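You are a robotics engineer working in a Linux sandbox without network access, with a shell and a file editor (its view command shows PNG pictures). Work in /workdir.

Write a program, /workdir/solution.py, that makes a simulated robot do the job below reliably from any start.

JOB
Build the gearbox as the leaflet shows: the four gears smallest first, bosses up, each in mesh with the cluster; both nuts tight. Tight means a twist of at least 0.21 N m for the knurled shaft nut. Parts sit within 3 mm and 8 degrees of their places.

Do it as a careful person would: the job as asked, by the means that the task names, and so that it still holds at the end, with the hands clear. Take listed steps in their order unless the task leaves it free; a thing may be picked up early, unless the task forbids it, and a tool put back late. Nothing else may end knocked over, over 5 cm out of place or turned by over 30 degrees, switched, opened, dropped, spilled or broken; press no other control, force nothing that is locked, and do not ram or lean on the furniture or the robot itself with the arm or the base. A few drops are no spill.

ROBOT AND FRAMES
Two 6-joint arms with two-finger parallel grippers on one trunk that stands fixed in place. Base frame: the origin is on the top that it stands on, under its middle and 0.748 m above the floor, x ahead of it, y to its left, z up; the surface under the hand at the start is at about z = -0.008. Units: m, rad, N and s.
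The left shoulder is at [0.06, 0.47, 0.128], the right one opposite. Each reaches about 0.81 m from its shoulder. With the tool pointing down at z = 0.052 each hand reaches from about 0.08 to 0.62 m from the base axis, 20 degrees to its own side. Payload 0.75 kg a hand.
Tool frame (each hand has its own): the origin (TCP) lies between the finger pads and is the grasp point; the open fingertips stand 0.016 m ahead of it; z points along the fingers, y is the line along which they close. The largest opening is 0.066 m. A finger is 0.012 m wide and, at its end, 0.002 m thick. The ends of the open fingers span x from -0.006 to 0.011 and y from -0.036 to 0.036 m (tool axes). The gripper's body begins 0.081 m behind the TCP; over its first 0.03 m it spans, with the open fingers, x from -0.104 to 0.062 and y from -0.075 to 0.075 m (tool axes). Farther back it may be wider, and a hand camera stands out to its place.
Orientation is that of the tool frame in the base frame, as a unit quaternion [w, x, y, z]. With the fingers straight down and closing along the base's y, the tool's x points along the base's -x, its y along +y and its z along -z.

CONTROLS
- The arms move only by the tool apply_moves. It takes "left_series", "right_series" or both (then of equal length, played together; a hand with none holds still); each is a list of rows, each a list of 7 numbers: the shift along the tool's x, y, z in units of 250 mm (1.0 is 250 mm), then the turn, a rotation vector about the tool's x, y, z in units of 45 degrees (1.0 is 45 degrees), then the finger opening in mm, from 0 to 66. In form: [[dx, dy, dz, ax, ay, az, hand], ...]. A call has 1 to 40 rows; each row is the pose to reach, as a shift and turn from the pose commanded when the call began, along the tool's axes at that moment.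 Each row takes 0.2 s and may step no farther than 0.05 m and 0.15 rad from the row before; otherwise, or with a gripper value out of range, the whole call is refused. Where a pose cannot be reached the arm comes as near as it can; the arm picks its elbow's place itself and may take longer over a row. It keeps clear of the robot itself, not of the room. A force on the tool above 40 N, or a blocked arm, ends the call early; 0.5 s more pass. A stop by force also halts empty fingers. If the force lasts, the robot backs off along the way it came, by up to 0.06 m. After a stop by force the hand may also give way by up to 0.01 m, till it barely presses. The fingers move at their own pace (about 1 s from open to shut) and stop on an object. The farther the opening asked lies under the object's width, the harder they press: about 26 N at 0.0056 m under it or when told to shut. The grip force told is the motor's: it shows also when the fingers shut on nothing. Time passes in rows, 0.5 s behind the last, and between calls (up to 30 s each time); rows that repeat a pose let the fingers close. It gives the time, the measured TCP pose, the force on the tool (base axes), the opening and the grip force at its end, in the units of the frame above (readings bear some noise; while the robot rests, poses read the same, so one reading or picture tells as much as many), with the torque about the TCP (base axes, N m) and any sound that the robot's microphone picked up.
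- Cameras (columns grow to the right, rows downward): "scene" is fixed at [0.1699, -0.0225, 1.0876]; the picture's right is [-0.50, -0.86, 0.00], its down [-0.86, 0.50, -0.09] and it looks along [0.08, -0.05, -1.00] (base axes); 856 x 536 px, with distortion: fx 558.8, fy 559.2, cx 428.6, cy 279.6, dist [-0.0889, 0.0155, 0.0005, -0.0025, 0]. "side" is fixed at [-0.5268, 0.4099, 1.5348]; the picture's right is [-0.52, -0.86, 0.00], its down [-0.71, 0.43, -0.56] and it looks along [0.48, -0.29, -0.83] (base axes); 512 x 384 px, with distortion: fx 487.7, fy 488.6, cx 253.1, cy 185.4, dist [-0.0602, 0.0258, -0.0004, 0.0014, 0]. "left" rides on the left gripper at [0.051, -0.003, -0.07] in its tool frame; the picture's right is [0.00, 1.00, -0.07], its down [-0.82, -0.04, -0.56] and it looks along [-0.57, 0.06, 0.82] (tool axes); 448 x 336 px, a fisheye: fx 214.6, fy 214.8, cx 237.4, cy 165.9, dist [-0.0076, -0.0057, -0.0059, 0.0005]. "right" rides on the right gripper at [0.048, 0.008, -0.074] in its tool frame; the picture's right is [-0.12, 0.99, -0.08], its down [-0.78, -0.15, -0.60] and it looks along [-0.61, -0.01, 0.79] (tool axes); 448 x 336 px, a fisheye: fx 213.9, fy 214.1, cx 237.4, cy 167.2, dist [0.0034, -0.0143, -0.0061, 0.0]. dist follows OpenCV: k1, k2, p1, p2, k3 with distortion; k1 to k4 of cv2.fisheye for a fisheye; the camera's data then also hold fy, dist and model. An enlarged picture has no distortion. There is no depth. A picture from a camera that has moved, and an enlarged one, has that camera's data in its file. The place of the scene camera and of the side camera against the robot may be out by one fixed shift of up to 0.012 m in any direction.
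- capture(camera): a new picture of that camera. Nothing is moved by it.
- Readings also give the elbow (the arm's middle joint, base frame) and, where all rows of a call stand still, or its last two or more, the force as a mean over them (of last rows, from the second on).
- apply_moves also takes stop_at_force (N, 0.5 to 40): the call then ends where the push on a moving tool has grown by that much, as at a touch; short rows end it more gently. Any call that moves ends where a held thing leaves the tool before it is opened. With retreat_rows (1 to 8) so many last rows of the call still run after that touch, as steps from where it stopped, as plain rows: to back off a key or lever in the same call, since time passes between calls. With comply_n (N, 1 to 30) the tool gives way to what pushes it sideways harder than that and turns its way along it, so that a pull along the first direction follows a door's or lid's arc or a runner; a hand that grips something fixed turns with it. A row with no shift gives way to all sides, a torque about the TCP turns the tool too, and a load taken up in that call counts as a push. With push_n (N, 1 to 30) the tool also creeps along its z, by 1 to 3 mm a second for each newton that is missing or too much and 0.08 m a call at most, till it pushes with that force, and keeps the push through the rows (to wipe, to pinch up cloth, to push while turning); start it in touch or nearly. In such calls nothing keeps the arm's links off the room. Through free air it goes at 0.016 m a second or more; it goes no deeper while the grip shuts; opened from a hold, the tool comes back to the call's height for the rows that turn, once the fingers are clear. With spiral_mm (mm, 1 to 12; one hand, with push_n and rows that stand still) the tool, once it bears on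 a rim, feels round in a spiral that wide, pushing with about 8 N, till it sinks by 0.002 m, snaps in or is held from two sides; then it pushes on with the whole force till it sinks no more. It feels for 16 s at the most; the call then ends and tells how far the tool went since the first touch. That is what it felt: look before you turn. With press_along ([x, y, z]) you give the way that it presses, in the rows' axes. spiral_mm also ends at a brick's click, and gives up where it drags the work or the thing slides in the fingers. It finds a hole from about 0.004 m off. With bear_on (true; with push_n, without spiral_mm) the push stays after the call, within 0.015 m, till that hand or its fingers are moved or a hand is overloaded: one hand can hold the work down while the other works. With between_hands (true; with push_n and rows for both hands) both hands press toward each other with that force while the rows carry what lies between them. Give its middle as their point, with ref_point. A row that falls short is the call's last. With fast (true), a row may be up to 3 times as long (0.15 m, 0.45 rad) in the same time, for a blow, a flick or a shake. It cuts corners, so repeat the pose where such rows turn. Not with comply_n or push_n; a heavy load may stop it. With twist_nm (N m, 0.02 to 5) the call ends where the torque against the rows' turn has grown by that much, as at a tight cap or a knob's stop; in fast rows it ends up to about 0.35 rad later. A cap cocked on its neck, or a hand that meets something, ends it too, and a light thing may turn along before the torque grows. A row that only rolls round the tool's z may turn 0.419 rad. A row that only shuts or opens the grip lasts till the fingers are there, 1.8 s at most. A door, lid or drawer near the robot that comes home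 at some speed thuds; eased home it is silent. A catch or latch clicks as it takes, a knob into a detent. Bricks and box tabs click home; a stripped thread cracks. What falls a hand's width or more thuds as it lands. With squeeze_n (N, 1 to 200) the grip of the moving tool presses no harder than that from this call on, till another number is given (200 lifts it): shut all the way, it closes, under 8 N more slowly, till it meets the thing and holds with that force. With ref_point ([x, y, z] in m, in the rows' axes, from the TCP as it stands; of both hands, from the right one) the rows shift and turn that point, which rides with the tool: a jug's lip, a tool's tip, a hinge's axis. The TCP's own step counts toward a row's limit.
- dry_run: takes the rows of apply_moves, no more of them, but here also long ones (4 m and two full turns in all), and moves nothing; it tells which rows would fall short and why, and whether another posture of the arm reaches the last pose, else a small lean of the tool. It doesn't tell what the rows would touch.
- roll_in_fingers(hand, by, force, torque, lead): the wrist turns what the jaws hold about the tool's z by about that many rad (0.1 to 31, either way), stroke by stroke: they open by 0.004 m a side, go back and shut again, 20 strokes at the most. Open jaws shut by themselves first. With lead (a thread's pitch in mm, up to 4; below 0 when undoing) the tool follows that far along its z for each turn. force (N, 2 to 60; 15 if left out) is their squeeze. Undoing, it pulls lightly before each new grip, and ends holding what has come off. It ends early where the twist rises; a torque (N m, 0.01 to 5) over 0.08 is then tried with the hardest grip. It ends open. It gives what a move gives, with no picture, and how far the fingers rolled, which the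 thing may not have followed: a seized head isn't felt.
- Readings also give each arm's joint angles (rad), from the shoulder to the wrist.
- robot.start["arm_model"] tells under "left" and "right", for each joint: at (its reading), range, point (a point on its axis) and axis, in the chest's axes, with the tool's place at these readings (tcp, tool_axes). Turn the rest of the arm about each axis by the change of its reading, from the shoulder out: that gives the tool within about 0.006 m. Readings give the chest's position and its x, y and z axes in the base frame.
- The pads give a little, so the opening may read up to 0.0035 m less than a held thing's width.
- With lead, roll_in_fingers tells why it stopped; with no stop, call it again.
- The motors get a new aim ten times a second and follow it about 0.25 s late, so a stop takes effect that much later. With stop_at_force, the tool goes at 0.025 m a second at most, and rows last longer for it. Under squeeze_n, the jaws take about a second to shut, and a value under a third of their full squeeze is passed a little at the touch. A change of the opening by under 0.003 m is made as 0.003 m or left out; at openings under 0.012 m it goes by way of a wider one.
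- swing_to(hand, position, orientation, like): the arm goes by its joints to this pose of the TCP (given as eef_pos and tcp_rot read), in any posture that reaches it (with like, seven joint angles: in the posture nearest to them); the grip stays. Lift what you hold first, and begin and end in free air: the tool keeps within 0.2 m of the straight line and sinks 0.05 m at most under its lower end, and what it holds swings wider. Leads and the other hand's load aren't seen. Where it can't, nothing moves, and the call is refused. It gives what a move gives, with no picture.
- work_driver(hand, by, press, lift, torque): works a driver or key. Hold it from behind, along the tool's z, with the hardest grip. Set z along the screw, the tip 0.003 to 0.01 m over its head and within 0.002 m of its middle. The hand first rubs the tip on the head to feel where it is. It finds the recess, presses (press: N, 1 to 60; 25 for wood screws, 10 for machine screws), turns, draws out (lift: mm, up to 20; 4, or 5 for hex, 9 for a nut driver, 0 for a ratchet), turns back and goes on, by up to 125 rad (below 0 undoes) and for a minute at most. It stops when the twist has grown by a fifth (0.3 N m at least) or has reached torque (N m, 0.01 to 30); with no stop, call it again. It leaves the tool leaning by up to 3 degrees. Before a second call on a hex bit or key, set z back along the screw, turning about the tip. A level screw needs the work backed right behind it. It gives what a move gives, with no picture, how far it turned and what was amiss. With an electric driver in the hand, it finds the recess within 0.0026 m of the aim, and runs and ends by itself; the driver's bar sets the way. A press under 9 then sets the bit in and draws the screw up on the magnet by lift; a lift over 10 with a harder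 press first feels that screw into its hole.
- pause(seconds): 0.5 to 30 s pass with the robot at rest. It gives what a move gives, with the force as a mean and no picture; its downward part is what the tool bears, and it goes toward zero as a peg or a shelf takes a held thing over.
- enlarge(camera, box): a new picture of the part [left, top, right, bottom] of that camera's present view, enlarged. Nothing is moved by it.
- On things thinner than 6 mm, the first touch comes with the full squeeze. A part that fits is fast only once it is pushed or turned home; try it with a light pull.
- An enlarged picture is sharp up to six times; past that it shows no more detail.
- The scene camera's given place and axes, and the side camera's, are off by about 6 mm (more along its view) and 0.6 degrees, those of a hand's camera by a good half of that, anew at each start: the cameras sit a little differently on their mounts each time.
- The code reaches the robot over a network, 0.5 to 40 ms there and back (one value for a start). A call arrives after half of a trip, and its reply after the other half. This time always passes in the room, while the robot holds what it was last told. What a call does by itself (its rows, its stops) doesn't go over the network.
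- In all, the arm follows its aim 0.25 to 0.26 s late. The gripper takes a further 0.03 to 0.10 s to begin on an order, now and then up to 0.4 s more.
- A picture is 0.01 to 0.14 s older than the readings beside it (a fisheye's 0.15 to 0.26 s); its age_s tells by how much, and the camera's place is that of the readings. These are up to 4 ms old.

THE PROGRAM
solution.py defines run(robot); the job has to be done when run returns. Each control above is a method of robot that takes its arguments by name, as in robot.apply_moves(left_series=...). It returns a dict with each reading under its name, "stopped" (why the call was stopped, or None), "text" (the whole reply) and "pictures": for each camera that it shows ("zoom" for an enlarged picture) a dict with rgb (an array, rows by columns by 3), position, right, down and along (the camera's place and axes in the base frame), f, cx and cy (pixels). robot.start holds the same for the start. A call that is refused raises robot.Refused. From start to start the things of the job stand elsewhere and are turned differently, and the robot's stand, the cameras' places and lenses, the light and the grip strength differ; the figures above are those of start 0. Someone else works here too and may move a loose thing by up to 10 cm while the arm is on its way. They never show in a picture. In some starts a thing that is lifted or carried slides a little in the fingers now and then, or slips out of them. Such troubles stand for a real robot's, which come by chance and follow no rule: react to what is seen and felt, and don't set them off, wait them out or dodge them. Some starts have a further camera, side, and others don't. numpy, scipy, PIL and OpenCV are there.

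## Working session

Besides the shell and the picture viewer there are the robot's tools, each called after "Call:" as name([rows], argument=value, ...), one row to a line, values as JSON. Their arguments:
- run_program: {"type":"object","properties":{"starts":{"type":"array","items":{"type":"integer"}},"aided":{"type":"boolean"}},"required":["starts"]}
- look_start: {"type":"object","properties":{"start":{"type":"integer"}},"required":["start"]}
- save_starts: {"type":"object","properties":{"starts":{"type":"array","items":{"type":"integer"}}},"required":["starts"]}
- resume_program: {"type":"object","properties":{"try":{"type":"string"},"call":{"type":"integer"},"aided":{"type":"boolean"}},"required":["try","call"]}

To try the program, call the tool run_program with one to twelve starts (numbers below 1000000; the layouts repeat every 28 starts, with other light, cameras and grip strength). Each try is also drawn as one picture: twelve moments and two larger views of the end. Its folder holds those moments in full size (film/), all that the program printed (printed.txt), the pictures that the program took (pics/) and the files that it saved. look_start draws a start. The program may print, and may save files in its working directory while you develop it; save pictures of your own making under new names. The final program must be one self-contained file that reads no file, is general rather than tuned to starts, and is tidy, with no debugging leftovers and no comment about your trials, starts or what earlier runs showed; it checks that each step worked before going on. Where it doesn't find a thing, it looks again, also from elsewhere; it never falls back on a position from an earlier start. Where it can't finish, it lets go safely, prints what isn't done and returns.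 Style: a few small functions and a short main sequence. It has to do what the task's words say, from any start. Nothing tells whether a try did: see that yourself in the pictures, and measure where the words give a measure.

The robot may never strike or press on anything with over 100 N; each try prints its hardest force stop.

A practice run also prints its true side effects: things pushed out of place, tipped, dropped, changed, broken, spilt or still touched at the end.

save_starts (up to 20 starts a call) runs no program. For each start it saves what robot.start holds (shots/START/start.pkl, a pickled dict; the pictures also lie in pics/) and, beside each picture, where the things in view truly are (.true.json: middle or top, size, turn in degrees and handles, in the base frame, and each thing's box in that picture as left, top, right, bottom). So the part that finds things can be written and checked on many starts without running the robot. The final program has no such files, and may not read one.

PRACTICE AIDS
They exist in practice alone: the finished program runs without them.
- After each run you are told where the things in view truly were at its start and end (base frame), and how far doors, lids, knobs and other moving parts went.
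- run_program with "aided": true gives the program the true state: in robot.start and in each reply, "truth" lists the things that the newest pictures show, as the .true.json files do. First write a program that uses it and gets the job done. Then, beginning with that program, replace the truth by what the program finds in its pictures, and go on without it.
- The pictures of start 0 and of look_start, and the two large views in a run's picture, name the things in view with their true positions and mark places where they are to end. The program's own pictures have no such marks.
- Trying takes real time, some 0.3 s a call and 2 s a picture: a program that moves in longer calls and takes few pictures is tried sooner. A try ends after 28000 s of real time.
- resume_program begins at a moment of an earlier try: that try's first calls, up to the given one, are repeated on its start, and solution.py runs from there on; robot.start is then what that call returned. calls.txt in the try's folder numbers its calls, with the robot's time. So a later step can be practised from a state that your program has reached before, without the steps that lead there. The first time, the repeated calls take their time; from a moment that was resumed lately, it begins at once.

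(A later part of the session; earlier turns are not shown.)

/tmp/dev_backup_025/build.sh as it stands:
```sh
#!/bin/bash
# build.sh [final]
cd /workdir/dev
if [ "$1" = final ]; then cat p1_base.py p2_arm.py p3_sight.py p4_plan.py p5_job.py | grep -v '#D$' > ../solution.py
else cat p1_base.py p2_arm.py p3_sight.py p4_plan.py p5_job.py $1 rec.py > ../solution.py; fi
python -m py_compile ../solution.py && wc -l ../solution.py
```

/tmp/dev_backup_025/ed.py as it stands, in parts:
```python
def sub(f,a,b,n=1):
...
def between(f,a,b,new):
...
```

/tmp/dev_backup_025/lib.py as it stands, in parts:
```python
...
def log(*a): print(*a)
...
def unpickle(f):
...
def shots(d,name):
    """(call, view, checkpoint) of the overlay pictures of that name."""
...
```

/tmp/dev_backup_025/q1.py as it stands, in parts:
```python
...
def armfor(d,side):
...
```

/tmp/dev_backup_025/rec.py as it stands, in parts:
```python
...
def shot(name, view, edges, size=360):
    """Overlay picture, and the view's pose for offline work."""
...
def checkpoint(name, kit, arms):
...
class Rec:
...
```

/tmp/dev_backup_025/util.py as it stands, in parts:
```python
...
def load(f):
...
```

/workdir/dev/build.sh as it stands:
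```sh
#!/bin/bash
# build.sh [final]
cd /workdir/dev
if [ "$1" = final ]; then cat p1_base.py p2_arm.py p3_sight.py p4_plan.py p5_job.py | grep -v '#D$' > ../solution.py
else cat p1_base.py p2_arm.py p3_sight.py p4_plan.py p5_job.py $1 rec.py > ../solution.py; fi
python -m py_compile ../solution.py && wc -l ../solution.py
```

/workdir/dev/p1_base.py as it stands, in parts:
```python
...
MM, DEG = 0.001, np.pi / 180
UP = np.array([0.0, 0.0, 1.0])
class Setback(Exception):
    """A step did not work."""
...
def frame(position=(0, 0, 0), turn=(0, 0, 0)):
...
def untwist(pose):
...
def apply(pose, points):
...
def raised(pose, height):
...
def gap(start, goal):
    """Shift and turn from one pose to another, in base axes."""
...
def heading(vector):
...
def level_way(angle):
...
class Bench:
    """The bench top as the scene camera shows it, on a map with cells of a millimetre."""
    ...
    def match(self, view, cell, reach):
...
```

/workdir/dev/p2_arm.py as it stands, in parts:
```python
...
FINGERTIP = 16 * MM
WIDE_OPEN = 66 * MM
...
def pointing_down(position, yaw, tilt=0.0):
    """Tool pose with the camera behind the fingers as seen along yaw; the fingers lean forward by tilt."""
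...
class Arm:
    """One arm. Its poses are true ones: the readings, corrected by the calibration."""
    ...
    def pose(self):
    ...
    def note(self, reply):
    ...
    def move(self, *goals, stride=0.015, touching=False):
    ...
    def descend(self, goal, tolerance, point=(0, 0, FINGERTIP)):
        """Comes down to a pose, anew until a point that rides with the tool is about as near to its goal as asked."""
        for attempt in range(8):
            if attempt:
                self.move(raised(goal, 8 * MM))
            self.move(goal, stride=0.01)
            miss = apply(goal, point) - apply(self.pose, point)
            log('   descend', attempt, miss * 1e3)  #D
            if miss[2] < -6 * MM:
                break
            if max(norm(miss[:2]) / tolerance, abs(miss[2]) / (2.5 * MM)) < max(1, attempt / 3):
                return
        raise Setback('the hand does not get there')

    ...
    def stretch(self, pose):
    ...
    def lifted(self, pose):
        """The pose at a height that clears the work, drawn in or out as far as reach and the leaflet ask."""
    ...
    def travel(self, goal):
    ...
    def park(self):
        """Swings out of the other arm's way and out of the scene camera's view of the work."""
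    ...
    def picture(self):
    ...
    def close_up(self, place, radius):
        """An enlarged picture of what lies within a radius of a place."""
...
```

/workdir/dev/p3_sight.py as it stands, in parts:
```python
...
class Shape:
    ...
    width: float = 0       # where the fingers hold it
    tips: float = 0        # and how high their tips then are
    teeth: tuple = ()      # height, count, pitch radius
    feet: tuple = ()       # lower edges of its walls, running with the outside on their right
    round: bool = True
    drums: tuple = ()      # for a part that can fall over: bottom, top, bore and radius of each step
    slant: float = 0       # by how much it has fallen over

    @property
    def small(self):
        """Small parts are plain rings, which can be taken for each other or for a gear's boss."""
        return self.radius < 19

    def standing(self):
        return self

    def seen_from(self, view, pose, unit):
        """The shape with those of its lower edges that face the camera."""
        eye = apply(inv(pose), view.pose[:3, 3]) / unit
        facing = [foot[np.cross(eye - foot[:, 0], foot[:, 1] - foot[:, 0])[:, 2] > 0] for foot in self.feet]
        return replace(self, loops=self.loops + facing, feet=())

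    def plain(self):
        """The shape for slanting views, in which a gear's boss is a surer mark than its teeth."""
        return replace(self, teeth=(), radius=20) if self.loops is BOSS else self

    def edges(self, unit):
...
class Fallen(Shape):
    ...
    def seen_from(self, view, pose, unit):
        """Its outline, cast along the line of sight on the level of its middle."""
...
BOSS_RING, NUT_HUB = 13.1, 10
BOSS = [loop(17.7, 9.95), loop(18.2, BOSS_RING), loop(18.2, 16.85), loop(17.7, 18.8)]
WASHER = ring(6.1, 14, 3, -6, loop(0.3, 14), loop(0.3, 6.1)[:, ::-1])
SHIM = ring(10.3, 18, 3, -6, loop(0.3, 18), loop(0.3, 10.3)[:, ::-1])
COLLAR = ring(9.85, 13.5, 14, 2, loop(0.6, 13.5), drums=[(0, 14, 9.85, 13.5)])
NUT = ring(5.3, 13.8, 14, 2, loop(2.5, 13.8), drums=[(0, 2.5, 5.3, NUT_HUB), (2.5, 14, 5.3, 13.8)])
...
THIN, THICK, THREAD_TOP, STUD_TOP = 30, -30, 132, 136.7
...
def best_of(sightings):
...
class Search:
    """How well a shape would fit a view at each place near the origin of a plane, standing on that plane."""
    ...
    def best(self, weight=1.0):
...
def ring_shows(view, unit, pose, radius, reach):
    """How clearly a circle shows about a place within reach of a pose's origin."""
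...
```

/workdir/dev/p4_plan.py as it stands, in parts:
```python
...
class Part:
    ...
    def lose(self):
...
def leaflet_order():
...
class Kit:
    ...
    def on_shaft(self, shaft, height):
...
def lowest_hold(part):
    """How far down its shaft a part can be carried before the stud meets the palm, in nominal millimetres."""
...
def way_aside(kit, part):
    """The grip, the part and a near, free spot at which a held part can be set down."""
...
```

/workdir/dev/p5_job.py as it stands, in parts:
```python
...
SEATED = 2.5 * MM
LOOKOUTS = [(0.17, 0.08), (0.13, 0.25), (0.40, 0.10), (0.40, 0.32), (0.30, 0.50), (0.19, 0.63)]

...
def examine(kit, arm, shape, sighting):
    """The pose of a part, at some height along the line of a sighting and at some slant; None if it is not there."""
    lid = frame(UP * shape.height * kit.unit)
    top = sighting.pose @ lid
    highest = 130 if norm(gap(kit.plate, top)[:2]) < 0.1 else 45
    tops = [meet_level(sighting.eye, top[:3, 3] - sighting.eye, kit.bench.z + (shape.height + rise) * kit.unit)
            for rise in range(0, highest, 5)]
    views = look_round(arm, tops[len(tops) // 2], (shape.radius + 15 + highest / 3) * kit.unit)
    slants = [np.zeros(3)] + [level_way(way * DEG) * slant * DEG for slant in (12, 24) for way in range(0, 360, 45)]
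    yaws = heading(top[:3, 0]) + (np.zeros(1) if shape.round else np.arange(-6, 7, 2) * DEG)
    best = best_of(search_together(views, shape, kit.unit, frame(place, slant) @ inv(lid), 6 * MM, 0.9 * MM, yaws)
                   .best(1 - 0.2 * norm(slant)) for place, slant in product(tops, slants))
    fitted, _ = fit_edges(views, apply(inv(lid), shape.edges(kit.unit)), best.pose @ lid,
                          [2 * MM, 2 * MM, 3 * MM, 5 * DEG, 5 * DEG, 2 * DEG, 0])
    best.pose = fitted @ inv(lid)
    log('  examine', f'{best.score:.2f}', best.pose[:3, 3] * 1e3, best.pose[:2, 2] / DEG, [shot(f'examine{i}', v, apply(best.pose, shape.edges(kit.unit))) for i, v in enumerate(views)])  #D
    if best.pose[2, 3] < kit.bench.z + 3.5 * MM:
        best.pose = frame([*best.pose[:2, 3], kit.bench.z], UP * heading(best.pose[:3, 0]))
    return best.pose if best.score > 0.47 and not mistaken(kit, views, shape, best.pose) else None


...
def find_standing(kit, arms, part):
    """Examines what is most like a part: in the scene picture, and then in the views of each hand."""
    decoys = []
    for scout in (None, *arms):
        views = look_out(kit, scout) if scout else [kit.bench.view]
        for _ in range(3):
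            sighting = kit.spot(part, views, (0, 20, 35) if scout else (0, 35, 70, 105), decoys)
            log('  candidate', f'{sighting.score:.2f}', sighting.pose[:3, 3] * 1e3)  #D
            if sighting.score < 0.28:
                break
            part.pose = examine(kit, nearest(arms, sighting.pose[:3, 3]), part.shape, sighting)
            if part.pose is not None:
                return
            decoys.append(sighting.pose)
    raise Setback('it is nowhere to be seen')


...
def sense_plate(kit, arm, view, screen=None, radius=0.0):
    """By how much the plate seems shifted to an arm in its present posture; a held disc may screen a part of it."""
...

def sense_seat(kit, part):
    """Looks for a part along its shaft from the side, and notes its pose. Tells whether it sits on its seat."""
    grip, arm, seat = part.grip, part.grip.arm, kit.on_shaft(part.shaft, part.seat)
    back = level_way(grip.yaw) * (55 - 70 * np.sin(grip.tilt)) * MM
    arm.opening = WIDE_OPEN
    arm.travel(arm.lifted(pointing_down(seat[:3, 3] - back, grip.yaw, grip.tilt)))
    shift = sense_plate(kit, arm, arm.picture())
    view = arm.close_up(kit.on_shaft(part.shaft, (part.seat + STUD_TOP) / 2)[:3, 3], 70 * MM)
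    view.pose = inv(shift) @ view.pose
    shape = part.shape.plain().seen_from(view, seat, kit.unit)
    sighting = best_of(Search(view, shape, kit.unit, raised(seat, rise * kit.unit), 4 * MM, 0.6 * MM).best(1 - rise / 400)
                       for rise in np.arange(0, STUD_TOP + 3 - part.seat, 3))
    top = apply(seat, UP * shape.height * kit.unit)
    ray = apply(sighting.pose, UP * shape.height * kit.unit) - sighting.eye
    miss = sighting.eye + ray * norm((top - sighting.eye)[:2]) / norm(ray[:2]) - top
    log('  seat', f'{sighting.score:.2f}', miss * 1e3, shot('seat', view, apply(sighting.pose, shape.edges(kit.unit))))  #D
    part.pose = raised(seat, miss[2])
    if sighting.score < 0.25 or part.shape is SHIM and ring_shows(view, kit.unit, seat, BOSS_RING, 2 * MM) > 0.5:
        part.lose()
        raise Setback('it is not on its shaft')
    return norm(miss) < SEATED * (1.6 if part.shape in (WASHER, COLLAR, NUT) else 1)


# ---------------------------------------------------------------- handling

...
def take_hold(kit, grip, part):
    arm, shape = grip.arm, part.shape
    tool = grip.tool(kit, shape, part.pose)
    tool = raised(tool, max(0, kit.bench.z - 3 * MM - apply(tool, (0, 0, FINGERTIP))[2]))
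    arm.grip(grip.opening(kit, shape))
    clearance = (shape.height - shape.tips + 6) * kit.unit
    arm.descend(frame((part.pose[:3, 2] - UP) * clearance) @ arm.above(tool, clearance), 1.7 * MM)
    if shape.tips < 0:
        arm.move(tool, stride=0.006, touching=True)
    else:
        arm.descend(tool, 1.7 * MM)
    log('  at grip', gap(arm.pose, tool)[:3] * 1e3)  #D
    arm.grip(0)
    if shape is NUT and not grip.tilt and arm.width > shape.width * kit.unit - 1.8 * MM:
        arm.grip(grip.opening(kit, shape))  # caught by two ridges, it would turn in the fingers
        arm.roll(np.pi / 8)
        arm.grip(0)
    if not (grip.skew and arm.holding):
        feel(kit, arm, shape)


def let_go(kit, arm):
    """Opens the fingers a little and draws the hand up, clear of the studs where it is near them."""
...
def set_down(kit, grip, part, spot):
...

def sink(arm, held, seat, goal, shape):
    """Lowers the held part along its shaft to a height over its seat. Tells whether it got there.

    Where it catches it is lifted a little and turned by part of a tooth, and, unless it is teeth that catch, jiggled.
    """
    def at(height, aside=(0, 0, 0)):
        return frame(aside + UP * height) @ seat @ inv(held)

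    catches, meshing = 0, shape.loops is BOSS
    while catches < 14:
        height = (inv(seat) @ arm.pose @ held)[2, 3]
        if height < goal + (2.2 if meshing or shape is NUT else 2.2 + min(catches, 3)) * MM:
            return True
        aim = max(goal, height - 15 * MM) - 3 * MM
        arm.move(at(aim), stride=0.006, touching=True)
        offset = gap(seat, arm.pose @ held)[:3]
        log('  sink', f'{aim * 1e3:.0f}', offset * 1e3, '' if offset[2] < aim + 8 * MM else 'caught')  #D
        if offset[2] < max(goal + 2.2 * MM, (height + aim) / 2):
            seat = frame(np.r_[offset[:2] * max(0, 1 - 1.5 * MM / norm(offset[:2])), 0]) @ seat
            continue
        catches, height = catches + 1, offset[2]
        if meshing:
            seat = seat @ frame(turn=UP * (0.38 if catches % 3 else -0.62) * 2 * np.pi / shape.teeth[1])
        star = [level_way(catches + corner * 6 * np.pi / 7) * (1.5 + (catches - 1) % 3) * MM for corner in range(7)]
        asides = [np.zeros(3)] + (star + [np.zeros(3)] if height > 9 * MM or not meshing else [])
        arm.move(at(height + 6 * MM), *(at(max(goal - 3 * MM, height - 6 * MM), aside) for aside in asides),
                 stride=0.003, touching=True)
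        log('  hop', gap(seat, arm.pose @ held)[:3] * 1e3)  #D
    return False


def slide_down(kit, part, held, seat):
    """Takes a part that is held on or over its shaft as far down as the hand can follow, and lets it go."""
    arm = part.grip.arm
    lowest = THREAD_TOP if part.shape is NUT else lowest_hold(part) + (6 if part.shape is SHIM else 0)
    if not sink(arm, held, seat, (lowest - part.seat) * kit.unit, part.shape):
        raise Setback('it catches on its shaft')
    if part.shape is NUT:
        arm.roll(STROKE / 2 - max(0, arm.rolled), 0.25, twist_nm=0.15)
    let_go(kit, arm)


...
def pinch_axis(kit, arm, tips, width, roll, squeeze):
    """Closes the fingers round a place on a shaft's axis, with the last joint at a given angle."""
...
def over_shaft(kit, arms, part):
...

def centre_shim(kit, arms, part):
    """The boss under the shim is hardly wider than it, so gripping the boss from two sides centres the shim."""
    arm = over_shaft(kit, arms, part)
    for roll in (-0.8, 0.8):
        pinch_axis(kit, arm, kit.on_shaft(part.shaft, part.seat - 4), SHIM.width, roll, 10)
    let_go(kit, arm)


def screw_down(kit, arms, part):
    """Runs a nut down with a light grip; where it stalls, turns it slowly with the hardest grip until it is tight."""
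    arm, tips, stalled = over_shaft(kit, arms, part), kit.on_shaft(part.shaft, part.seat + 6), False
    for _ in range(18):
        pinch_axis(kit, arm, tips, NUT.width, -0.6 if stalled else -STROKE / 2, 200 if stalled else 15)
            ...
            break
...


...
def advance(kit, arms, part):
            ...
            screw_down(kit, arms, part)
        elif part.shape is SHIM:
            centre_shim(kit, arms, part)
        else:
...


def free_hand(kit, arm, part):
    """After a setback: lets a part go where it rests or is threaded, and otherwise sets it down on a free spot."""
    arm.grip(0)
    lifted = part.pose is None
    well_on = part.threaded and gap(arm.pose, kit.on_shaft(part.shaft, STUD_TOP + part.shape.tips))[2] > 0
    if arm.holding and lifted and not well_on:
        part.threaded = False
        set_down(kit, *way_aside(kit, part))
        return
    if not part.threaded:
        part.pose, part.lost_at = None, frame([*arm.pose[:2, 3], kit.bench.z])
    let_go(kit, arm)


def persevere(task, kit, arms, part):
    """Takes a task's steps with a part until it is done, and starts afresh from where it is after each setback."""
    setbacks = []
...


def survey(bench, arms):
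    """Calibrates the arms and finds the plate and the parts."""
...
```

```bash
cd /workdir/dev && cat > q24.py <<'E'
# shortfall of sink steps against stretch
from lib import *
from q1 import armfor
import re,glob,os
rows=[]
for d in sorted(sum((glob.glob(f'/workdir/runs/{p}_start*') for p in sys.argv[1:]),[])):
    d=os.path.basename(d)
    try: lines=open(f'/workdir/runs/{d}/log.txt').read().split('\n'); A={s:armfor(d,s) for s in('left','right')}; unit=unpickle(f'/workdir/runs/{d}/state.pkl')[0][2]['unit']
    except Exception as e: continue
    prev=''
    for l in lines:
        m=re.match(r'\[ *(\d+)\] plan (.*?) (\d+) \((\d+) (\d+)\) (\w+) \[(.*?)\] (.*)',l)
        if m: side,name,tilt=m[6],m[2],float(m[7].split()[0]); seat=[p.seat for p in leaflet_order() if p.name==name][0]
        m=re.match(r'\[ *(\d+)\] +sink (\S+) \[(.*)\]',l)
        if m:
            n=int(m[1]); R,a=A[side]; a.note(R.L[n][3]); o=np.array(m[3].split(),float)
            b=level_way(heading(a.pose[:3,3]-a.shoulder))
            rows.append((d,n,name,a.stretch(a.pose),tilt,o[2]-float(m[2]),o[2]*1e-3/unit+seat,o[2],o@b,np.cross(b,o)[2],'descend' if 'descend' in prev else 'hop' if 'hop' in prev else 'sink',R.L[n][3][side+'_force'][2],'caught' in l))
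        prev=l
pickle.dump(rows,open('q24.pkl','wb'))
E
python q24.py 024 025 033; python - <<'E'
import pickle,numpy as np
np.set_printoptions(precision=1,suppress=True)
R=pickle.load(open('q24.pkl','rb'))
for kind in ('descend','sink'):
  for lo,hi in ((0,.6),(.6,.7),(.7,.8),(.8,.87),(.87,.92),(.92,1)):
    r=[x for x in R if lo<x[3]<=hi and x[10]==kind and not x[12] and x[7]>9 and 'nut' not in x[2]]
    print(kind,lo,hi,len(r),'short',np.percentile([x[5] for x in r],[1,10,50,90,99]),'rad',np.mean([x[8] for x in r]).round(2),np.std([x[8] for x in r]).round(2),'tan',np.mean([x[9] for x in r]).round(2),np.std([x[9] for x in r]).round(2))
print('first catches')
for x in R:
    if x[12] and x[10]!='hop' and x[7]>7.5: print(x[0],x[1],x[2],'s%.2f t%d h%.1f rad %.1f tan %.1f F %.0f'%(x[3],x[4],x[6],x[8],x[9],x[11]))
for lo,hi in ((0,.6),(.6,.7),(.7,.8),(.8,.87),(.87,.92),(.92,1)):
    r=[x for x in R if lo<x[3]<=hi and x[12] and x[7]<7.5]
    if r: print(lo,hi,len(r),np.mean([x[5] for x in r]),np.mean([x[11] for x in r]))
E
```

```text
descend 0 0.6 10 short [-2.2 -0.8  0.4  1.4  2.7] rad 0.2 0.82 tan 0.59 0.94
descend 0.6 0.7 12 short [-1.5 -0.8 -0.1  3.1  4.9] rad 0.1 0.52 tan -0.06 0.76
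descend 0.7 0.8 42 short [-0.9 -0.3  0.5  2.1  4.2] rad 0.32 0.71 tan 0.15 0.71
descend 0.8 0.87 38 short [-3.2 -1.6  0.2  2.4  5.2] rad 0.14 0.73 tan 0.1 0.75
descend 0.87 0.92 40 short [-3.1 -2.5 -0.5  1.5  4.7] rad 0.24 0.63 tan 0.03 0.65
descend 0.92 1 24 short [-3.1 -1.4  0.8  3.9  7.5] rad 0.34 0.6 tan -0.14 0.48
sink 0 0.6 26 short [-2.8 -1.1  0.1  6.   6.3] rad 0.23 1.43 tan 0.19 0.76
sink 0.6 0.7 71 short [-1.7 -0.8  0.2  2.8  4.7] rad -0.11 0.57 tan 0.31 0.51
sink 0.7 0.8 106 short [-2.8 -1.1  0.5  3.2  5.3] rad -0.08 0.68 tan 0.17 0.45
sink 0.8 0.87 124 short [-3.  -1.   0.8  3.3  5.2] rad 0.24 0.7 tan 0.28 0.45
sink 0.87 0.92 86 short [-2.5 -1.3  1.4  3.7  6.4] rad 0.84 0.61 tan 0.17 0.43
sink 0.92 1 15 short [-2.3 -1.2  1.   4.7  5.9] rad 0.62 0.98 tan -0.11 0.47
first catches
024_start38 145 gear cluster s0.92 t0 h121.4 rad 2.9 tan -0.6 F 13
024_start38 184 smallest gear s0.92 t0 h44.3 rad 0.4 tan -0.7 F 14
024_start38 259 large gear s0.85 t0 h96.4 rad -1.0 tan 1.0 F 20
024_start38 385 bridge s0.86 t10 h119.2 rad 1.3 tan -1.2 F 19
024_start39 103 bronze washer s0.86 t0 h138.8 rad 2.0 tan -0.8 F 19
024_start41 86 bronze washer s0.94 t20 h133.7 rad 0.4 tan -0.9 F 6
024_start41 148 gear cluster s0.93 t30 h119.7 rad 3.3 tan 0.6 F 9
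024_start41 182 smallest gear s0.53 t30 h110.9 rad 2.8 tan 0.9 F 2
024_start41 401 bridge s0.75 t0 h118.8 rad 1.2 tan 0.0 F 22
024_start61 165 gear cluster s0.92 t10 h136.5 rad 1.2 tan -0.8 F 10
024_start61 238 small gear s0.83 t0 h62.0 rad 1.0 tan -0.2 F 17
024_start85 190 smallest gear s0.66 t0 h60.5 rad 0.3 tan 0.2 F 24
024_start91 147 gear cluster s0.87 t20 h119.7 rad 3.6 tan 0.0 F 8
024_start91 358 bridge s0.93 t10 h119.5 rad 0.4 tan -0.8 F 21
025_start103 474 large gear s0.63 t0 h110.9 rad 3.6 tan 0.4 F 28
025_start39 190 gear cluster s0.90 t0 h122.9 rad 2.5 tan -0.3 F 12
025_start39 229 smallest gear s0.90 t0 h44.1 rad 0.5 tan -1.1 F 13
025_start42 143 gear cluster s0.77 t10 h121.6 rad 5.2 tan 1.5 F 24
025_start42 384 largest gear s0.68 t0 h111.7 rad 3.1 tan -1.2 F 33
025_start42 424 black shim s0.50 t30 h119.9 rad 2.3 tan 1.1 F 15
025_start44 341 bridge s0.90 t20 h119.1 rad 1.9 tan -1.1 F 20
025_start46 81 bronze washer s0.92 t0 h118.5 rad 0.6 tan -0.7 F 19
025_start46 141 gear cluster s0.92 t10 h121.6 rad 3.5 tan 0.3 F 11
025_start46 263 large gear s0.82 t0 h96.0 rad -1.1 tan 0.1 F 20
025_start48 148 gear cluster s0.88 t30 h118.8 rad 7.4 tan 1.1 F 10
025_start48 187 smallest gear s0.70 t10 h102.3 rad 1.7 tan 1.5 F 19
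025_start51 124 spacer collar s0.57 t20 h105.0 rad 3.8 tan 0.2 F 26
025_start51 162 gear cluster s0.79 t10 h137.1 rad 3.5 tan 1.0 F 17
025_start51 378 largest gear s0.69 t0 h110.3 rad 0.9 tan 1.5 F 39
025_start51 382 largest gear s0.69 t0 h110.5 rad 0.9 tan 1.6 F 4
033_start31 220 gear cluster s0.89 t20 h119.6 rad 4.1 tan -0.7 F 10
033_start32 327 spacer collar s0.92 t10 h110.8 rad 2.0 tan 0.1 F 21
033_start53 287 gear cluster s0.89 t10 h121.9 rad 3.3 tan -0.6 F 13
033_start54 370 gear cluster s0.91 t10 h121.2 rad 1.2 tan -0.1 F 9
033_start55 332 bronze washer s0.92 t20 h134.6 rad 1.8 tan -1.7 F 15
033_start67 630 gear cluster s0.90 t0 h113.1 rad -0.9 tan 0.7 F 2
033_start67 836 bridge s0.86 t0 h119.4 rad 1.2 tan -0.5 F 23
033_start67 1009 second nut s0.87 t0 h137.6 rad 0.4 tan 0.6 F 18
033_start76 415 gear cluster s0.90 t30 h136.7 rad 2.1 tan -1.4 F 5
033_start76 470 gear cluster s0.88 t30 h119.0 rad 3.5 tan 0.3 F 4
0.6 0.7 28 8.903571428571428 21.199999999999996
0.7 0.8 39 8.702564102564107 19.356410256410257
0.8 0.87 45 9.166666666666666 18.36
0.87 0.92 6 8.633333333333333 12.016666666666666
0.92 1 3 8.733333333333334 15.066666666666668
```

```bash
cd /workdir/dev && cat > q25.py <<'E'
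# miss of descents against the length of the command
from lib import *
from q1 import armfor
import re,glob,os
rows=[]
for d in sorted(sum((glob.glob(f'/workdir/runs/{p}_start*') for p in sys.argv[1:]),[])):
    d=os.path.basename(d)
    try: lines=open(f'/workdir/runs/{d}/log.txt').read().split('\n'); A={s:armfor(d,s) for s in('left','right')}
    except Exception as e: continue
    for l in lines:
        m=re.match(r'\[ *(\d+)\] +descend (\S+) \[(.*)\]',l)
        if m:
            n=int(m[1]); kw=A['left'][0].L[n][2]; side='left' if 'left_series' in kw else 'right'
            R,a=A[side]; a.note(R.L[n-1][3]); q0=a.joints; a.note(R.L[n][3]); o=-np.array(m[3].split(),float); S=np.array(kw[side+'_series'])
            b=level_way(heading(a.pose[:3,3]-a.shoulder)); T=np.array([b,np.cross(UP,b),UP])
            sh=T@a.pose[:3,:3]@S[-1,:3]*250; ro=T@a.pose[:3,:3]@S[-1,3:6]*785
            rows.append((a.stretch(a.pose),int(m[2]),len(S),*(T@o),*sh,*ro,*(a.joints-q0)*1e3))
np.save('q25.npy',rows)
E
python q25.py 024 025 033; python - <<'E'
import numpy as np
np.set_printoptions(precision=2,suppress=True,linewidth=170)
R=np.load('q25.npy'); L=np.linalg.norm(R[:,6:9],axis=1)
rs=lambda x:1.48*np.median(abs(x-np.median(x,0)),0)
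for lo,hi in ((0,.6),(.6,.8),(.8,.9),(.9,1)):
  for a,b in ((0,15),(15,22),(22,30),(30,38),(38,99)):
    m=(R[:,0]>lo)&(R[:,0]<=hi)&(L>a)&(L<=b)
    if m.sum()>8: print(lo,hi,a,b,m.sum(),'mean',R[m,3:6].mean(0),'sd',R[m,3:6].std(0),'rows',R[m,2].mean().round(1))
for n in (2,3,4,5):
    m=R[:,2]==n; print(n,m.sum(),L[m].mean(),R[m,3:6].std(0))
E
```

```text
Traceback (most recent call last):
  File "/workdir/dev/q25.py", line 14, in <module>
    R,a=A[side]; a.note(R.L[n-1][3]); q0=a.joints; a.note(R.L[n][3]); o=-np.array(m[3].split(),float); S=np.array(kw[side+'_series'])
                 ~~~~~~^^^^^^^^^^^^^
  File "p2_arm.py", line 108, in note
    joints = np.array(reply[f'{self.side}_joint angles'])[self.JOINTS]
                      ~~~~~^^^^^^^^^^^^^^^^^^^^^^^^^^^^^
KeyError: 'left_joint angles'
Traceback (most recent call last):
  File "<stdin>", line 3, in <module>
FileNotFoundError: [Errno 2] No such file or directory: 'q25.npy'
```

```bash
cd /workdir/dev && sed -i "s/a.note(R.L\[n-1\]\[3\])/a.note(next(R.L[k][3] for k in range(n-1,0,-1) if 'left_joint angles' in R.L[k][3]))/" q25.py; python q25.py 024 025 033; cat > q26.py <<'E'
import numpy as np
np.set_printoptions(precision=2,suppress=True,linewidth=170)
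R=np.load('q25.npy'); L=np.linalg.norm(R[:,6:9],axis=1)
rs=lambda x:1.48*np.median(abs(x-np.median(x,0)),0)
for lo,hi in ((0,.6),(.6,.8),(.8,.9),(.9,1)):
  for a,b in ((0,15),(15,22),(22,30),(30,38),(38,99)):
    m=(R[:,0]>lo)&(R[:,0]<=hi)&(L>a)&(L<=b)
    if m.sum()>8: print(lo,hi,a,b,m.sum(),'mean',R[m,3:6].mean(0),'sd',R[m,3:6].std(0),'rows',R[m,2].mean().round(1))
for n in (2,3,4,5):
    m=R[:,2]==n; print(n,m.sum(),L[m].mean(),R[m,3:6].std(0))
E
python q26.py
```

```text
0 0.6 0 15 74 mean [0.17 0.15 0.23] sd [0.84 0.63 0.99] rows 2.8
0 0.6 15 22 90 mean [ 0.43 -0.04  0.78] sd [1.03 0.66 1.19] rows 2.6
0 0.6 22 30 61 mean [0.27 0.06 0.6 ] sd [1.05 1.1  1.06] rows 3.3
0 0.6 30 38 104 mean [0.24 0.08 0.33] sd [1.11 0.95 0.95] rows 5.0
0.6 0.8 0 15 80 mean [ 0.43 -0.11  0.7 ] sd [0.87 0.92 1.22] rows 2.4
0.6 0.8 15 22 114 mean [0.14 0.03 0.31] sd [0.96 0.89 1.19] rows 2.8
0.6 0.8 22 30 87 mean [ 0.41 -0.    0.77] sd [0.91 0.93 1.24] rows 2.9
0.6 0.8 30 38 46 mean [0.16 0.21 0.29] sd [1.06 0.94 1.09] rows 4.6
0.8 0.9 0 15 89 mean [ 0.33 -0.07  0.57] sd [0.87 0.76 1.84] rows 2.4
0.8 0.9 15 22 70 mean [ 0.27 -0.05  0.43] sd [0.84 0.82 1.48] rows 2.8
0.8 0.9 22 30 55 mean [ 0.12 -0.08  0.48] sd [0.78 0.96 1.97] rows 3.1
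0.8 0.9 30 38 38 mean [0.2  0.06 0.28] sd [0.78 0.97 1.69] rows 3.6
0.9 1 0 15 88 mean [ 0.27 -0.04  0.49] sd [0.78 0.77 1.58] rows 2.4
0.9 1 15 22 43 mean [-0.08 -0.17  0.11] sd [0.62 0.97 2.46] rows 2.8
0.9 1 22 30 24 mean [ 0.48 -0.22  1.54] sd [1.05 1.03 2.28] rows 3.2
0.9 1 30 38 24 mean [-0.21  0.31  0.  ] sd [0.75 0.93 1.56] rows 3.8
0.9 1 38 99 20 mean [ 0.33  0.08 -2.01] sd [0.77 1.11 2.61] rows 3.0
2 385 17.761095528202368 [0.9  0.77 1.62]
3 424 17.337900632831456 [0.83 0.85 1.5 ]
4 136 27.934056991217183 [1.03 1.2  1.48]
5 166 32.476768077735656 [0.99 0.94 1.13]
```

```bash
cd /workdir/dev && sed -n 40,70p lib.py; cat > q27.py <<'E'
# collar score along the thick shaft: absent (washer's seat views) and cocked
from lib import *
import glob
def score(v,K,slants):
    unit=K['unit']; seat=K['plate']@frame(np.array([THICK,0,22])*unit); shape=COLLAR.seen_from(v,seat,unit)
    b=best_of(Search(v,shape,unit,raised(seat,r*unit)@frame(UP*7*unit,s)@frame(-UP*7*unit),4*MM,.6*MM).best(1-r/400) for r in np.arange(0,STUD_TOP+3-22,3) for s in slants)
    return f'{b.score:.2f} {untwist(inv(seat)@b.pose)*[1e3,1e3,1e3,57,57,57]}'
sl=[np.zeros(3)]+[level_way(w*DEG)*a*DEG for a in (12,) for w in range(0,360,45)]
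for d in sorted(glob.glob('/workdir/runs/033_*'))+sorted(glob.glob('/workdir/runs/025_*')):
    d=os.path.basename(d); K=unpickle(f'/workdir/runs/{d}/state.pkl')[0][2]
    for i,x in enumerate(shots(d,'seat')):
        if i>(d=='033_start32'): break
        print(d,x[0],score(x[1],K,sl[:1]),score(x[1],K,sl))
E
python q27.py
```

```text
            v=View(next(iter(R.get(n)['pictures'].values()))); v.pose=pose
            yield n,v,[s for s in S if s[0]<n][-1]
033_start31 159 0.16 [3.  1.2 0.  0.  0.  0. ] 0.19 [ 2.16  1.8  -0.61  0.   11.94  0.  ]
033_start32 308 0.15 [3.6 0.6 0.  0.  0.  0. ] 0.18 [  3.6   -1.99   0.27 -11.94   0.     0.  ]
033_start32 362 0.20 [-1.2  -2.4  78.19  0.    0.    0.  ] 0.37 [ 0.43 -1.97 77.81  8.44 -8.44  0.  ]
033_start53 228 0.09 [ 3.6  0.6 -0.  -0.   0.   0. ] 0.12 [ 2.18  1.2  -0.61  0.   11.94 -0.  ]
033_start54 309 0.10 [-3.6 -1.8 -0.   0.   0.  -0. ] 0.13 [ 1.41 -1.59 -0.12 -8.44  8.44 -0.  ]
033_start67 554 0.10 [-2.4  -1.2   2.84  0.    0.    0.  ] 0.15 [ 2.62 -4.58  0.14 -8.44  8.44  0.  ]
033_start76 336 0.13 [-0.   -3.6   2.86  0.   -0.    0.  ] 0.17 [ 0.37  0.6  -0.23  0.   11.94 -0.  ]
025_start103 100 0.12 [-1.8 -0.6  2.8  0.   0.   0. ] 0.18 [ 1.41 -0.99 -0.21 -8.44  8.44  0.  ]
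025_start39 132 0.11 [3.6 0.6 0.  0.  0.  0. ] 0.15 [ 2.62 -4.58  0.15 -8.44  8.44  0.  ]
025_start42 94 0.12 [-1.8  -1.2   2.97  0.    0.   -0.  ] 0.16 [ 0.91  1.2  -0.35  0.   11.94 -0.  ]
025_start44 92 0.09 [-3.6 -0.6  0.   0.  -0.   0. ] 0.12 [  2.4   -3.13   9.   -11.94   0.     0.  ]
025_start45 103 0.09 [ 3.6  -2.4   8.41 -0.    0.    0.  ] 0.14 [ 2.64 -4.56  0.14 -8.44  8.44  0.  ]
025_start46 93 0.10 [-3.6 -1.8  0.   0.   0.  -0. ] 0.13 [ 2.18  1.8  -0.61  0.   11.94 -0.  ]
025_start48 99 0.11 [-2.4  -1.2   2.87  0.   -0.    0.  ] 0.15 [ 2.62 -4.58  0.15 -8.44  8.44  0.  ]
025_start51 92 0.12 [-3.   -1.8  20.63 -0.   -0.    0.  ] 0.14 [-1.99 -4.01 17.83 -8.44 -8.44  0.  ]
```

```bash
cd /workdir/dev && cat > q28.py <<'E'
# seat score of each part in the last view before it is mounted
from lib import *
import glob
from multiprocessing import Pool
cv2.setNumThreads(1)
def score(v,K,p,slants):
    unit=K['unit']; seat=K['plate']@frame(np.array([p.shaft,0,p.seat])*unit); shape=p.shape.plain().seen_from(v,seat,unit)
    b=best_of(Search(v,shape,unit,raised(seat,r*unit)@frame(turn=s),4*MM,.6*MM).best(1-r/400-.2*norm(s)) for r in np.arange(0,STUD_TOP+3-p.seat,3) for s in slants)
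    return b.score
sl=[np.zeros(3)]+[level_way(w*DEG)*a*DEG for a in (12,24) for w in range(0,360,45)]
P=leaflet_order(); names=[p.name for p in P]
def one(d):
    d=os.path.basename(d); K=unpickle(f'/workdir/runs/{d}/state.pkl')[0][2]; out={}
    for n,v,s in shots(d,'seat'):
        i=names.index(s[1])
        if i<10: out[i+1]=v
    return d+' '+' '.join(f'{i}:{score(v,K,P[i],sl[:1]):.2f}/{score(v,K,P[i],sl) if P[i].shape.radius<44 or P[i].shape.loops is BOSS else 0:.2f}' for i,v in out.items())
for d in sorted(glob.glob('/workdir/runs/033_*')): t=time.time(); print(one(d),int(time.time()-t))
E
nproc; python q28.py
```

```text
2
033_start31 1:0.16/0.21 2:0.07/0.00 3:0.03/0.13 4:0.24/0.34 5:0.18/0.35 6:0.18/0.34 7:0.56/0.56 8:0.17/0.00 9:0.17/0.27 10:0.12/0.20 15
033_start32 1:0.15/0.21 2:0.09/0.00 3
033_start53 1:0.09/0.15 2:0.06/0.00 3:0.03/0.11 4:0.25/0.34 5:0.18/0.31 6:0.19/0.30 7:0.50/0.50 8:0.17/0.00 9:0.12/0.17 10:0.05/0.17 15
033_start54 1:0.10/0.15 2:0.06/0.00 3:0.01/0.09 4:0.25/0.31 5:0.15/0.31 6:0.10/0.25 7:0.53/0.53 8:0.13/0.00 9:0.10/0.15 10:0.08/0.16 16
033_start55  0
033_start67 1:0.10/0.17 2:0.07/0.00 3:0.03/0.09 4:0.35/0.37 5:0.17/0.31 6:0.12/0.29 7:0.56/0.56 8:0.19/0.00 9:0.17/0.27 10:0.27/0.30 15
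033_start76 1:0.13/0.21 2:0.09/0.00 3:0.03/0.09 4:0.21/0.30 5:0.16/0.31 6:0.16/0.29 7:0.56/0.56 8:0.13/0.00 9:0.14/0.18 10:0.07/0.19 15
033_start79  0
```

```bash
cd /workdir/dev && python - <<'E'
import glob,re,collections,numpy as np
T=collections.defaultdict(list)
for f in sum((glob.glob(f'/workdir/runs/{p}_*/log.txt') for p in ('023','024','025','033')),[]):
    for l in open(f):
        if '=====' in l: name=' '.join(l.split('=====')[1].split()[:-1])
        m=re.search(r'seat (\S+) \[(.*)\]',l)
        if m: T[name].append((float(m[1]),*map(float,m[2].split())))
np.set_printoptions(precision=2,suppress=True,linewidth=200)
for k,v in T.items():
    v=np.array(v); ok=np.linalg.norm(v[:,1:],axis=1)<4; print(k,len(v),'seated',np.sort(v[ok,0])[:5],'z',np.percentile(v[ok,3],[0,50,100]),'else',np.sort(v[~ok,0])[:5],np.sort(v[~ok,3])[:3])
E
```

```text
bronze washer 40 seated [0.47 0.48 0.48 0.49 0.5 ] z [-1.6  0.   2. ] else [0.22 0.37 0.37 0.38 0.39] [-10.4  22.5  24.2]
spacer collar 32 seated [0.39 0.39 0.4  0.4  0.4 ] z [-2.8 -0.7  1.7] else [0.2] [80.4]
gear cluster 30 seated [0.34 0.36 0.41 0.42 0.42] z [-0.8   0.85  2.1 ] else [] []
smallest gear 33 seated [0.42 0.42 0.43 0.44 0.44] z [-1.7  0.3  1.1] else [0.44 0.44 0.46] [4.2 4.2 4.2]
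small gear 30 seated [0.42 0.45 0.45 0.45 0.45] z [-0.5  0.6  1. ] else [] []
large gear 32 seated [0.42 0.42 0.43 0.43 0.43] z [-1.4  0.8  2.8] else [0.45 0.51] [4.4 4.5]
largest gear 28 seated [0.55 0.56 0.56 0.56 0.57] z [-0.7  0.7  3.5] else [] []
black shim 31 seated [0.44 0.44 0.44 0.45 0.46] z [-1.3 -0.   2.9] else [0.42] [4.7]
bridge 27 seated [0.38 0.39 0.39 0.4  0.41] z [-0.8  0.1  1.6] else [0.52] [10.4]
first nut 48 seated [0.67 0.67 0.68 0.69 0.69] z [-0.4   0.35  0.9 ] else [0.66 0.67 0.67 0.68 0.68] [7.2 8.  8.1]
second nut 72 seated [0.12 0.6  0.61 0.63 0.66] z [-1.7  1.1  3.9] else [0.62 0.64 0.64 0.65 0.66] [4.9 5.3 5.3]
```

```bash
cd /workdir/dev && mkdir -p v4 && cp p[1-5]_*.py v4/ && python - <<'E'
from ed import *
sub('p2_arm.py', "            if miss[2] < -6 * MM:\n", "            if miss[2] < -np.interp(self.stretch(goal), (0.8, 0.92), (6, 10)) * MM:\n")
sub('p3_sight.py', """    def standing(self):
        return self

    def seen_from(self, view, pose, unit):
        \"\"\"The shape with""", """    @property
    def bossed(self):
        return self.loops is BOSS

    def standing(self):
        return self

    def seen_from(self, view, pose, unit):
        \"\"\"The shape with""")
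sub('p3_sight.py', "radius=20) if self.loops is BOSS else self", "radius=20) if self.bossed else self")
sub('p5_job.py', """LOOKOUTS = [""", """SLANTS = [np.zeros(3)] + [level_way(way * DEG) * slant * DEG for slant in (12, 24) for way in range(0, 360, 45)]
LOOKOUTS = [""")
sub('p5_job.py', """    slants = [np.zeros(3)] + [level_way(way * DEG) * slant * DEG for slant in (12, 24) for way in range(0, 360, 45)]
""", "")
sub('p5_job.py', "product(tops, slants))", "product(tops, SLANTS))")
between('p5_job.py', "def sense_seat(", "# ---------------------------------------------------------------- handling", '''def spot_on_shaft(kit, view, part):
    """The sighting of a part that is level or, failing that, cocked anywhere on its shaft; None if it is not there."""
    seat = kit.on_shaft(part.shaft, part.seat)
    shape, rises = part.shape.plain().seen_from(view, seat, kit.unit), np.arange(0, STUD_TOP + 3 - part.seat, 3)
    if part.shape is SHIM and ring_shows(view, kit.unit, seat, BOSS_RING, 2 * MM) > 0.5:
        return None
    for slants in (SLANTS[:1], SLANTS):
        sighting = best_of(Search(view, shape, kit.unit, seat @ frame(UP * rise * kit.unit, slant), 4 * MM, 0.6 * MM)
                           .best(1 - rise / 400 - 0.2 * norm(slant)) for rise, slant in product(rises, slants))
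        log('  on shaft', f'{sighting.score:.2f}', shot('seat', view, apply(sighting.pose, shape.edges(kit.unit))))  #D
        if sighting.score > (0.38 if part.shape.bossed or part.shape is NUT else 0.26):
            return sighting
    return None


def sense_seat(kit, part):
    """Looks at a part on its shaft from the side, and notes its pose. Tells whether it sits on its seat."""
    grip, arm, seat = part.grip, part.grip.arm, kit.on_shaft(part.shaft, part.seat)
    back = level_way(grip.yaw) * (55 - 70 * np.sin(grip.tilt)) * MM
    arm.opening = WIDE_OPEN
    arm.travel(arm.lifted(pointing_down(seat[:3, 3] - back, grip.yaw, grip.tilt)))
    shift = sense_plate(kit, arm, arm.picture())
    view = arm.close_up(kit.on_shaft(part.shaft, (part.seat + STUD_TOP) / 2)[:3, 3], 70 * MM)
    view.pose = inv(shift) @ view.pose
    sighting = spot_on_shaft(kit, view, part)
    if not sighting:
        part.pose = seat
        part.lose()
        raise Setback('it is not on its shaft')
    ray, meant = (apply(pose, UP * part.shape.height * kit.unit) - sighting.eye for pose in (sighting.pose, seat))
    miss = ray * norm(meant[:2]) / norm(ray[:2]) - meant
    log('  seat', f'{sighting.score:.2f}', miss * 1e3)  #D
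    part.pose = raised(seat, miss[2])
    return norm(miss) < SEATED * (1.6 if part.shape in (WASHER, COLLAR, NUT) else 1)


''')
sub('p5_job.py', """    tool = grip.tool(kit, shape, part.pose)
    tool = raised(tool, max(0, kit.bench.z - 3 * MM - apply(tool, (0, 0, FINGERTIP))[2]))
""", """    too_deep = max(0, kit.bench.z - 3 * MM - part.pose[2, 3] - shape.tips * kit.unit)
    tool = raised(grip.tool(kit, shape, part.pose), too_deep)
""")
between('p5_job.py', "def sink(", "def slide_down(", '''def sink(arm, held, seat, goal, shape):
    """Lowers the held part along its shaft to a height over its seat. Tells whether it got there.

    Where it catches it is lifted a little and turned by part of a tooth, and, unless it is teeth that catch, jiggled.
    Pressing down drives the hand away from its shoulder, so the aim lies a little inward.
    """
    def at(height, aside=(0, 0, 0)):
        return frame(aside + UP * max(height, goal - 3 * MM)) @ seat @ inv(held)

    catches, inward = 0, level_way(heading(arm.shoulder - seat[:3, 3])) * MM
    while True:
        height = gap(seat, arm.pose @ held)[2]
        if height < goal + (2.2 if shape.bossed or shape is NUT else 2.2 + min(catches, 3)) * MM:
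            return True
        if catches == 14:
            return False
        arm.move(at(height - 11 * MM, 0.4 * inward), stride=0.006, touching=True)
        offset = gap(seat, arm.pose @ held)[:3]
        log('  sink', f'{max(height * 1e3 - 11, goal * 1e3 - 3):.0f}', offset * 1e3, '' if offset[2] < max(goal + 2.2 * MM, height - 3.5 * MM) else 'caught')  #D
        if offset[2] < height - 9 * MM:
            seat = frame(np.r_[offset[:2] * max(0, 1 - 2 * MM / norm(offset[:2])), 0]) @ seat
        if offset[2] < max(goal + 2.2 * MM, height - 3.5 * MM):
            continue
        catches, height, asides = catches + 1, offset[2], [np.zeros(3)]
        if shape.bossed:
            seat = seat @ frame(turn=UP * (0.38 if catches % 3 else -0.62) * 2 * np.pi / shape.teeth[1])
        if height > 9 * MM or not shape.bossed:
            star = [level_way(catches + corner * 6 * np.pi / 7) * (1.5 + (catches - 1) % 3) * MM for corner in range(7)]
            asides = 1.2 * inward + (asides + star + asides)
        arm.move(at(height + 6 * MM), *(at(height - 6 * MM, aside) for aside in asides), stride=0.003, touching=True)
        log('  hop', gap(seat, arm.pose @ held)[:3] * 1e3)  #D


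''')
between('p5_job.py', "def centre_shim(", "def screw_down(", '''def square_up(kit, arms, part):
    """Pinches a ring from two sides. That frees a cocked collar, and centres the shim on the boss that it lies on."""
    arm, height = over_shaft(kit, arms, part), gap(kit.plate, part.pose)[2] / kit.unit
    tips, squeeze = (part.seat - 4, 10) if part.shape is SHIM else (max(height, lowest_hold(part) + 2), 200)
    for roll in (-0.8, 0.8):
        pinch_axis(kit, arm, kit.on_shaft(part.shaft, tips), part.shape.width, roll, squeeze)
    let_go(kit, arm)


''')
sub('p5_job.py', """        elif part.shape is SHIM:
            centre_shim(kit, arms, part)""", """        elif part.shape in (COLLAR, SHIM):
            square_up(kit, arms, part)""")
between('p5_job.py', "def free_hand(", "def persevere(", '''def free_hand(kit, arm, part):
    """After a setback: sets a part that hangs in the hand down on a free spot; anything else is let go where it is."""
    arm.grip(0)
    depth = gap(arm.pose, kit.on_shaft(part.shaft, STUD_TOP))[2] if part.threaded else -np.inf
    well_on = depth + part.shape.tips * kit.unit > 0
    on_bare_shaft = depth > -FINGERTIP and arm.width < part.shape.width * kit.unit - 5 * MM
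    if arm.holding and part.pose is None and not (well_on or on_bare_shaft):
        part.threaded = False
        set_down(kit, *way_aside(kit, part))
        return
    if not part.threaded:
        part.pose, part.lost_at = None, frame([*arm.pose[:2, 3], kit.bench.z])
    let_go(kit, arm)


''')
sub('p4_plan.py', """        for _ in range(3):
            place = self.spots""", """        if self.holder is not None:
            novelty[norm(self.spots - self.holder[:3, 3], axis=2) < 85 * MM] /= 2
        for _ in range(3):
            place = self.spots""")
E
cat ed.py; ./build.sh; python undef.py | grep -v "unused local"
```

```text
def sub(f,a,b,n=1):
    s=open(f).read(); assert s.count(a)>=1,(f,a); assert n==0 or s.count(a)==n,(f,a,s.count(a)); open(f,'w').write(s.replace(a,b))
def between(f,a,b,new):
    s=open(f).read(); i=s.index(a); j=s.index(b,i+1) if b else len(s); open(f,'w').write(s[:i]+new+s[j:])
1702 ../solution.py
unused globals {'run'}
```

```bash
cd /workdir/dev && cat resume.py; head -20 exp9.py; grep -H "=====" ../runs/033_start{76,32,55,67,79}/log.txt | grep -i "washer\|collar\|cluster\|bridge"
```

```text
def restore(robot, folder, name):
    import pickle
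    from PIL import Image
    folder = '/workdir/runs/' + folder
    first = pickle.load(open(folder + '/calls.pkl', 'rb'))[3]
    for c, p in first['pictures'].items():
        p['rgb'] = np.array(Image.open(f'{folder}/pics/000_{c}.png').convert('RGB'))
    now, robot.start = robot.start, first
    f = open(folder + '/state.pkl', 'rb')
    while True:
        n, nm, K, B, P, A = pickle.load(f)
        if nm == name: break
    bench = Bench(robot); bench.__dict__.update(B)
    arms = [Arm(robot, side, bench) for side in ('left', 'right')]
    arms[0].other, arms[1].other = arms[::-1]
    bench.colour = None; kit = Kit(bench); kit.__dict__.update(K); kit.spots = level_grid(bench.LOW, bench.HIGH, bench.z, MM)[::3, ::3]
    for p, d in zip(kit.parts, P): p.__dict__.update({k: v for k, v in d.items() if k in ('pose', 'tight')})
    now = robot.pause(seconds=0.5)
    for a, d in zip(arms, A):
        a.__dict__.update(d); a.note(now); a.opening = 0 if now[f'{a.side}_finger_force'] > 5 else a.width
        a.parked = abs(a.pose[1, 3]) > 0.65
    return kit, arms


def which(robot, prefix, name):
    import glob, re
    best = []
    for f in glob.glob(f'/workdir/runs/{prefix}*/log.txt'):
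        m = re.search(f'===== {name} ([0-9.]+)', open(f).read())
        if m: best.append((abs(float(m.group(1)) - robot.start['clock']), f.split('/')[-2]))
    return min(best)[1]


def run(robot):
    robot = Rec(robot); kit, arms = restore(robot, which(robot, '025_', 'bronze washer'), 'bronze washer')
    for arm in arms: arm.park()
    kit.bench.photograph(); kit.first_colour = kit.bench.colour
    def truth(word):
        for arm in arms: arm.park()
        log('TRUTH', [(t['centre'], t.get('tilt')) for t in robot.capture(camera='scene')['truth'] if word in t['name']])
    for part, word in ((kit.parts[2], 'cluster'), (kit.parts[1], 'collar'), (kit.parts[9], 'shaft nut'), (kit.parts[10], 'shaft nut')):
        log('=====', part.name)
../runs/033_start76/log.txt:[298] ===== bronze washer 154.0
../runs/033_start76/log.txt:[336] ===== spacer collar 245.7
../runs/033_start76/log.txt:[399] ===== gear cluster 352.0
../runs/033_start76/log.txt:[734] ===== bridge 899.2
../runs/033_start32/log.txt:[272] ===== bronze washer 157.1
../runs/033_start32/log.txt:[308] ===== spacer collar 226.3
../runs/033_start55/log.txt:[316] ===== bronze washer 153.7
../runs/033_start67/log.txt:[484] ===== bronze washer 246.8
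../runs/033_start67/log.txt:[554] ===== spacer collar 350.8
../runs/033_start67/log.txt:[607] ===== gear cluster 408.7
../runs/033_start67/log.txt:[815] ===== bridge 706.4
../runs/033_start79/log.txt:[294] ===== bronze washer 154.2
```

```bash
cd /workdir/dev && cat > exp10.py <<'E'


def run(robot):
    robot = Rec(robot)
    bench = Bench(robot)
    arms = left, right = Arm(robot, 'left', bench), Arm(robot, 'right', bench)
    left.other, right.other = right, left
    kit = survey(bench, arms); checkpoint('survey', kit, arms)
    real_sink, count = sink, {}
    def test_sink(arm, held, seat, goal, shape):
        k = count[shape] = count.get(shape, 0) + 1
        move, state = arm.move, {'on': True}
        def crooked(*goals, **kw):
            state['on'] &= len(goals) == 1
            move(*[frame(level_way(k * 2.4 + heading(seat[:3, 3] - arm.shoulder) - 2.4) * 2.4 * MM * state['on']) @ g for g in goals], **kw)
        arm.move = crooked
        try:
            ok = real_sink(arm, held, seat, goal if k > 4 else max(goal, 72 * kit.unit), shape)
        finally:
            del arm.move
        log('RESULT', k, ok)
        if ok and k <= 4:
            arm.move(raised(seat, 130 * kit.unit) @ inv(held))
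            raise StopIteration
        return ok
    real_thread = thread_on
    def test_thread(*a):
        while True:
            try: return real_thread(*a)
            except StopIteration: pass
    globals().update(sink=test_sink, thread_on=test_thread)
    for part in kit.parts[:3]:
        checkpoint(part.name, kit, arms)
        try: persevere(advance, kit, arms, part)
        except Setback as e: print(e)
    for arm in arms: arm.park()
E
./build.sh exp10.py
```

```text
1738 ../solution.py
```

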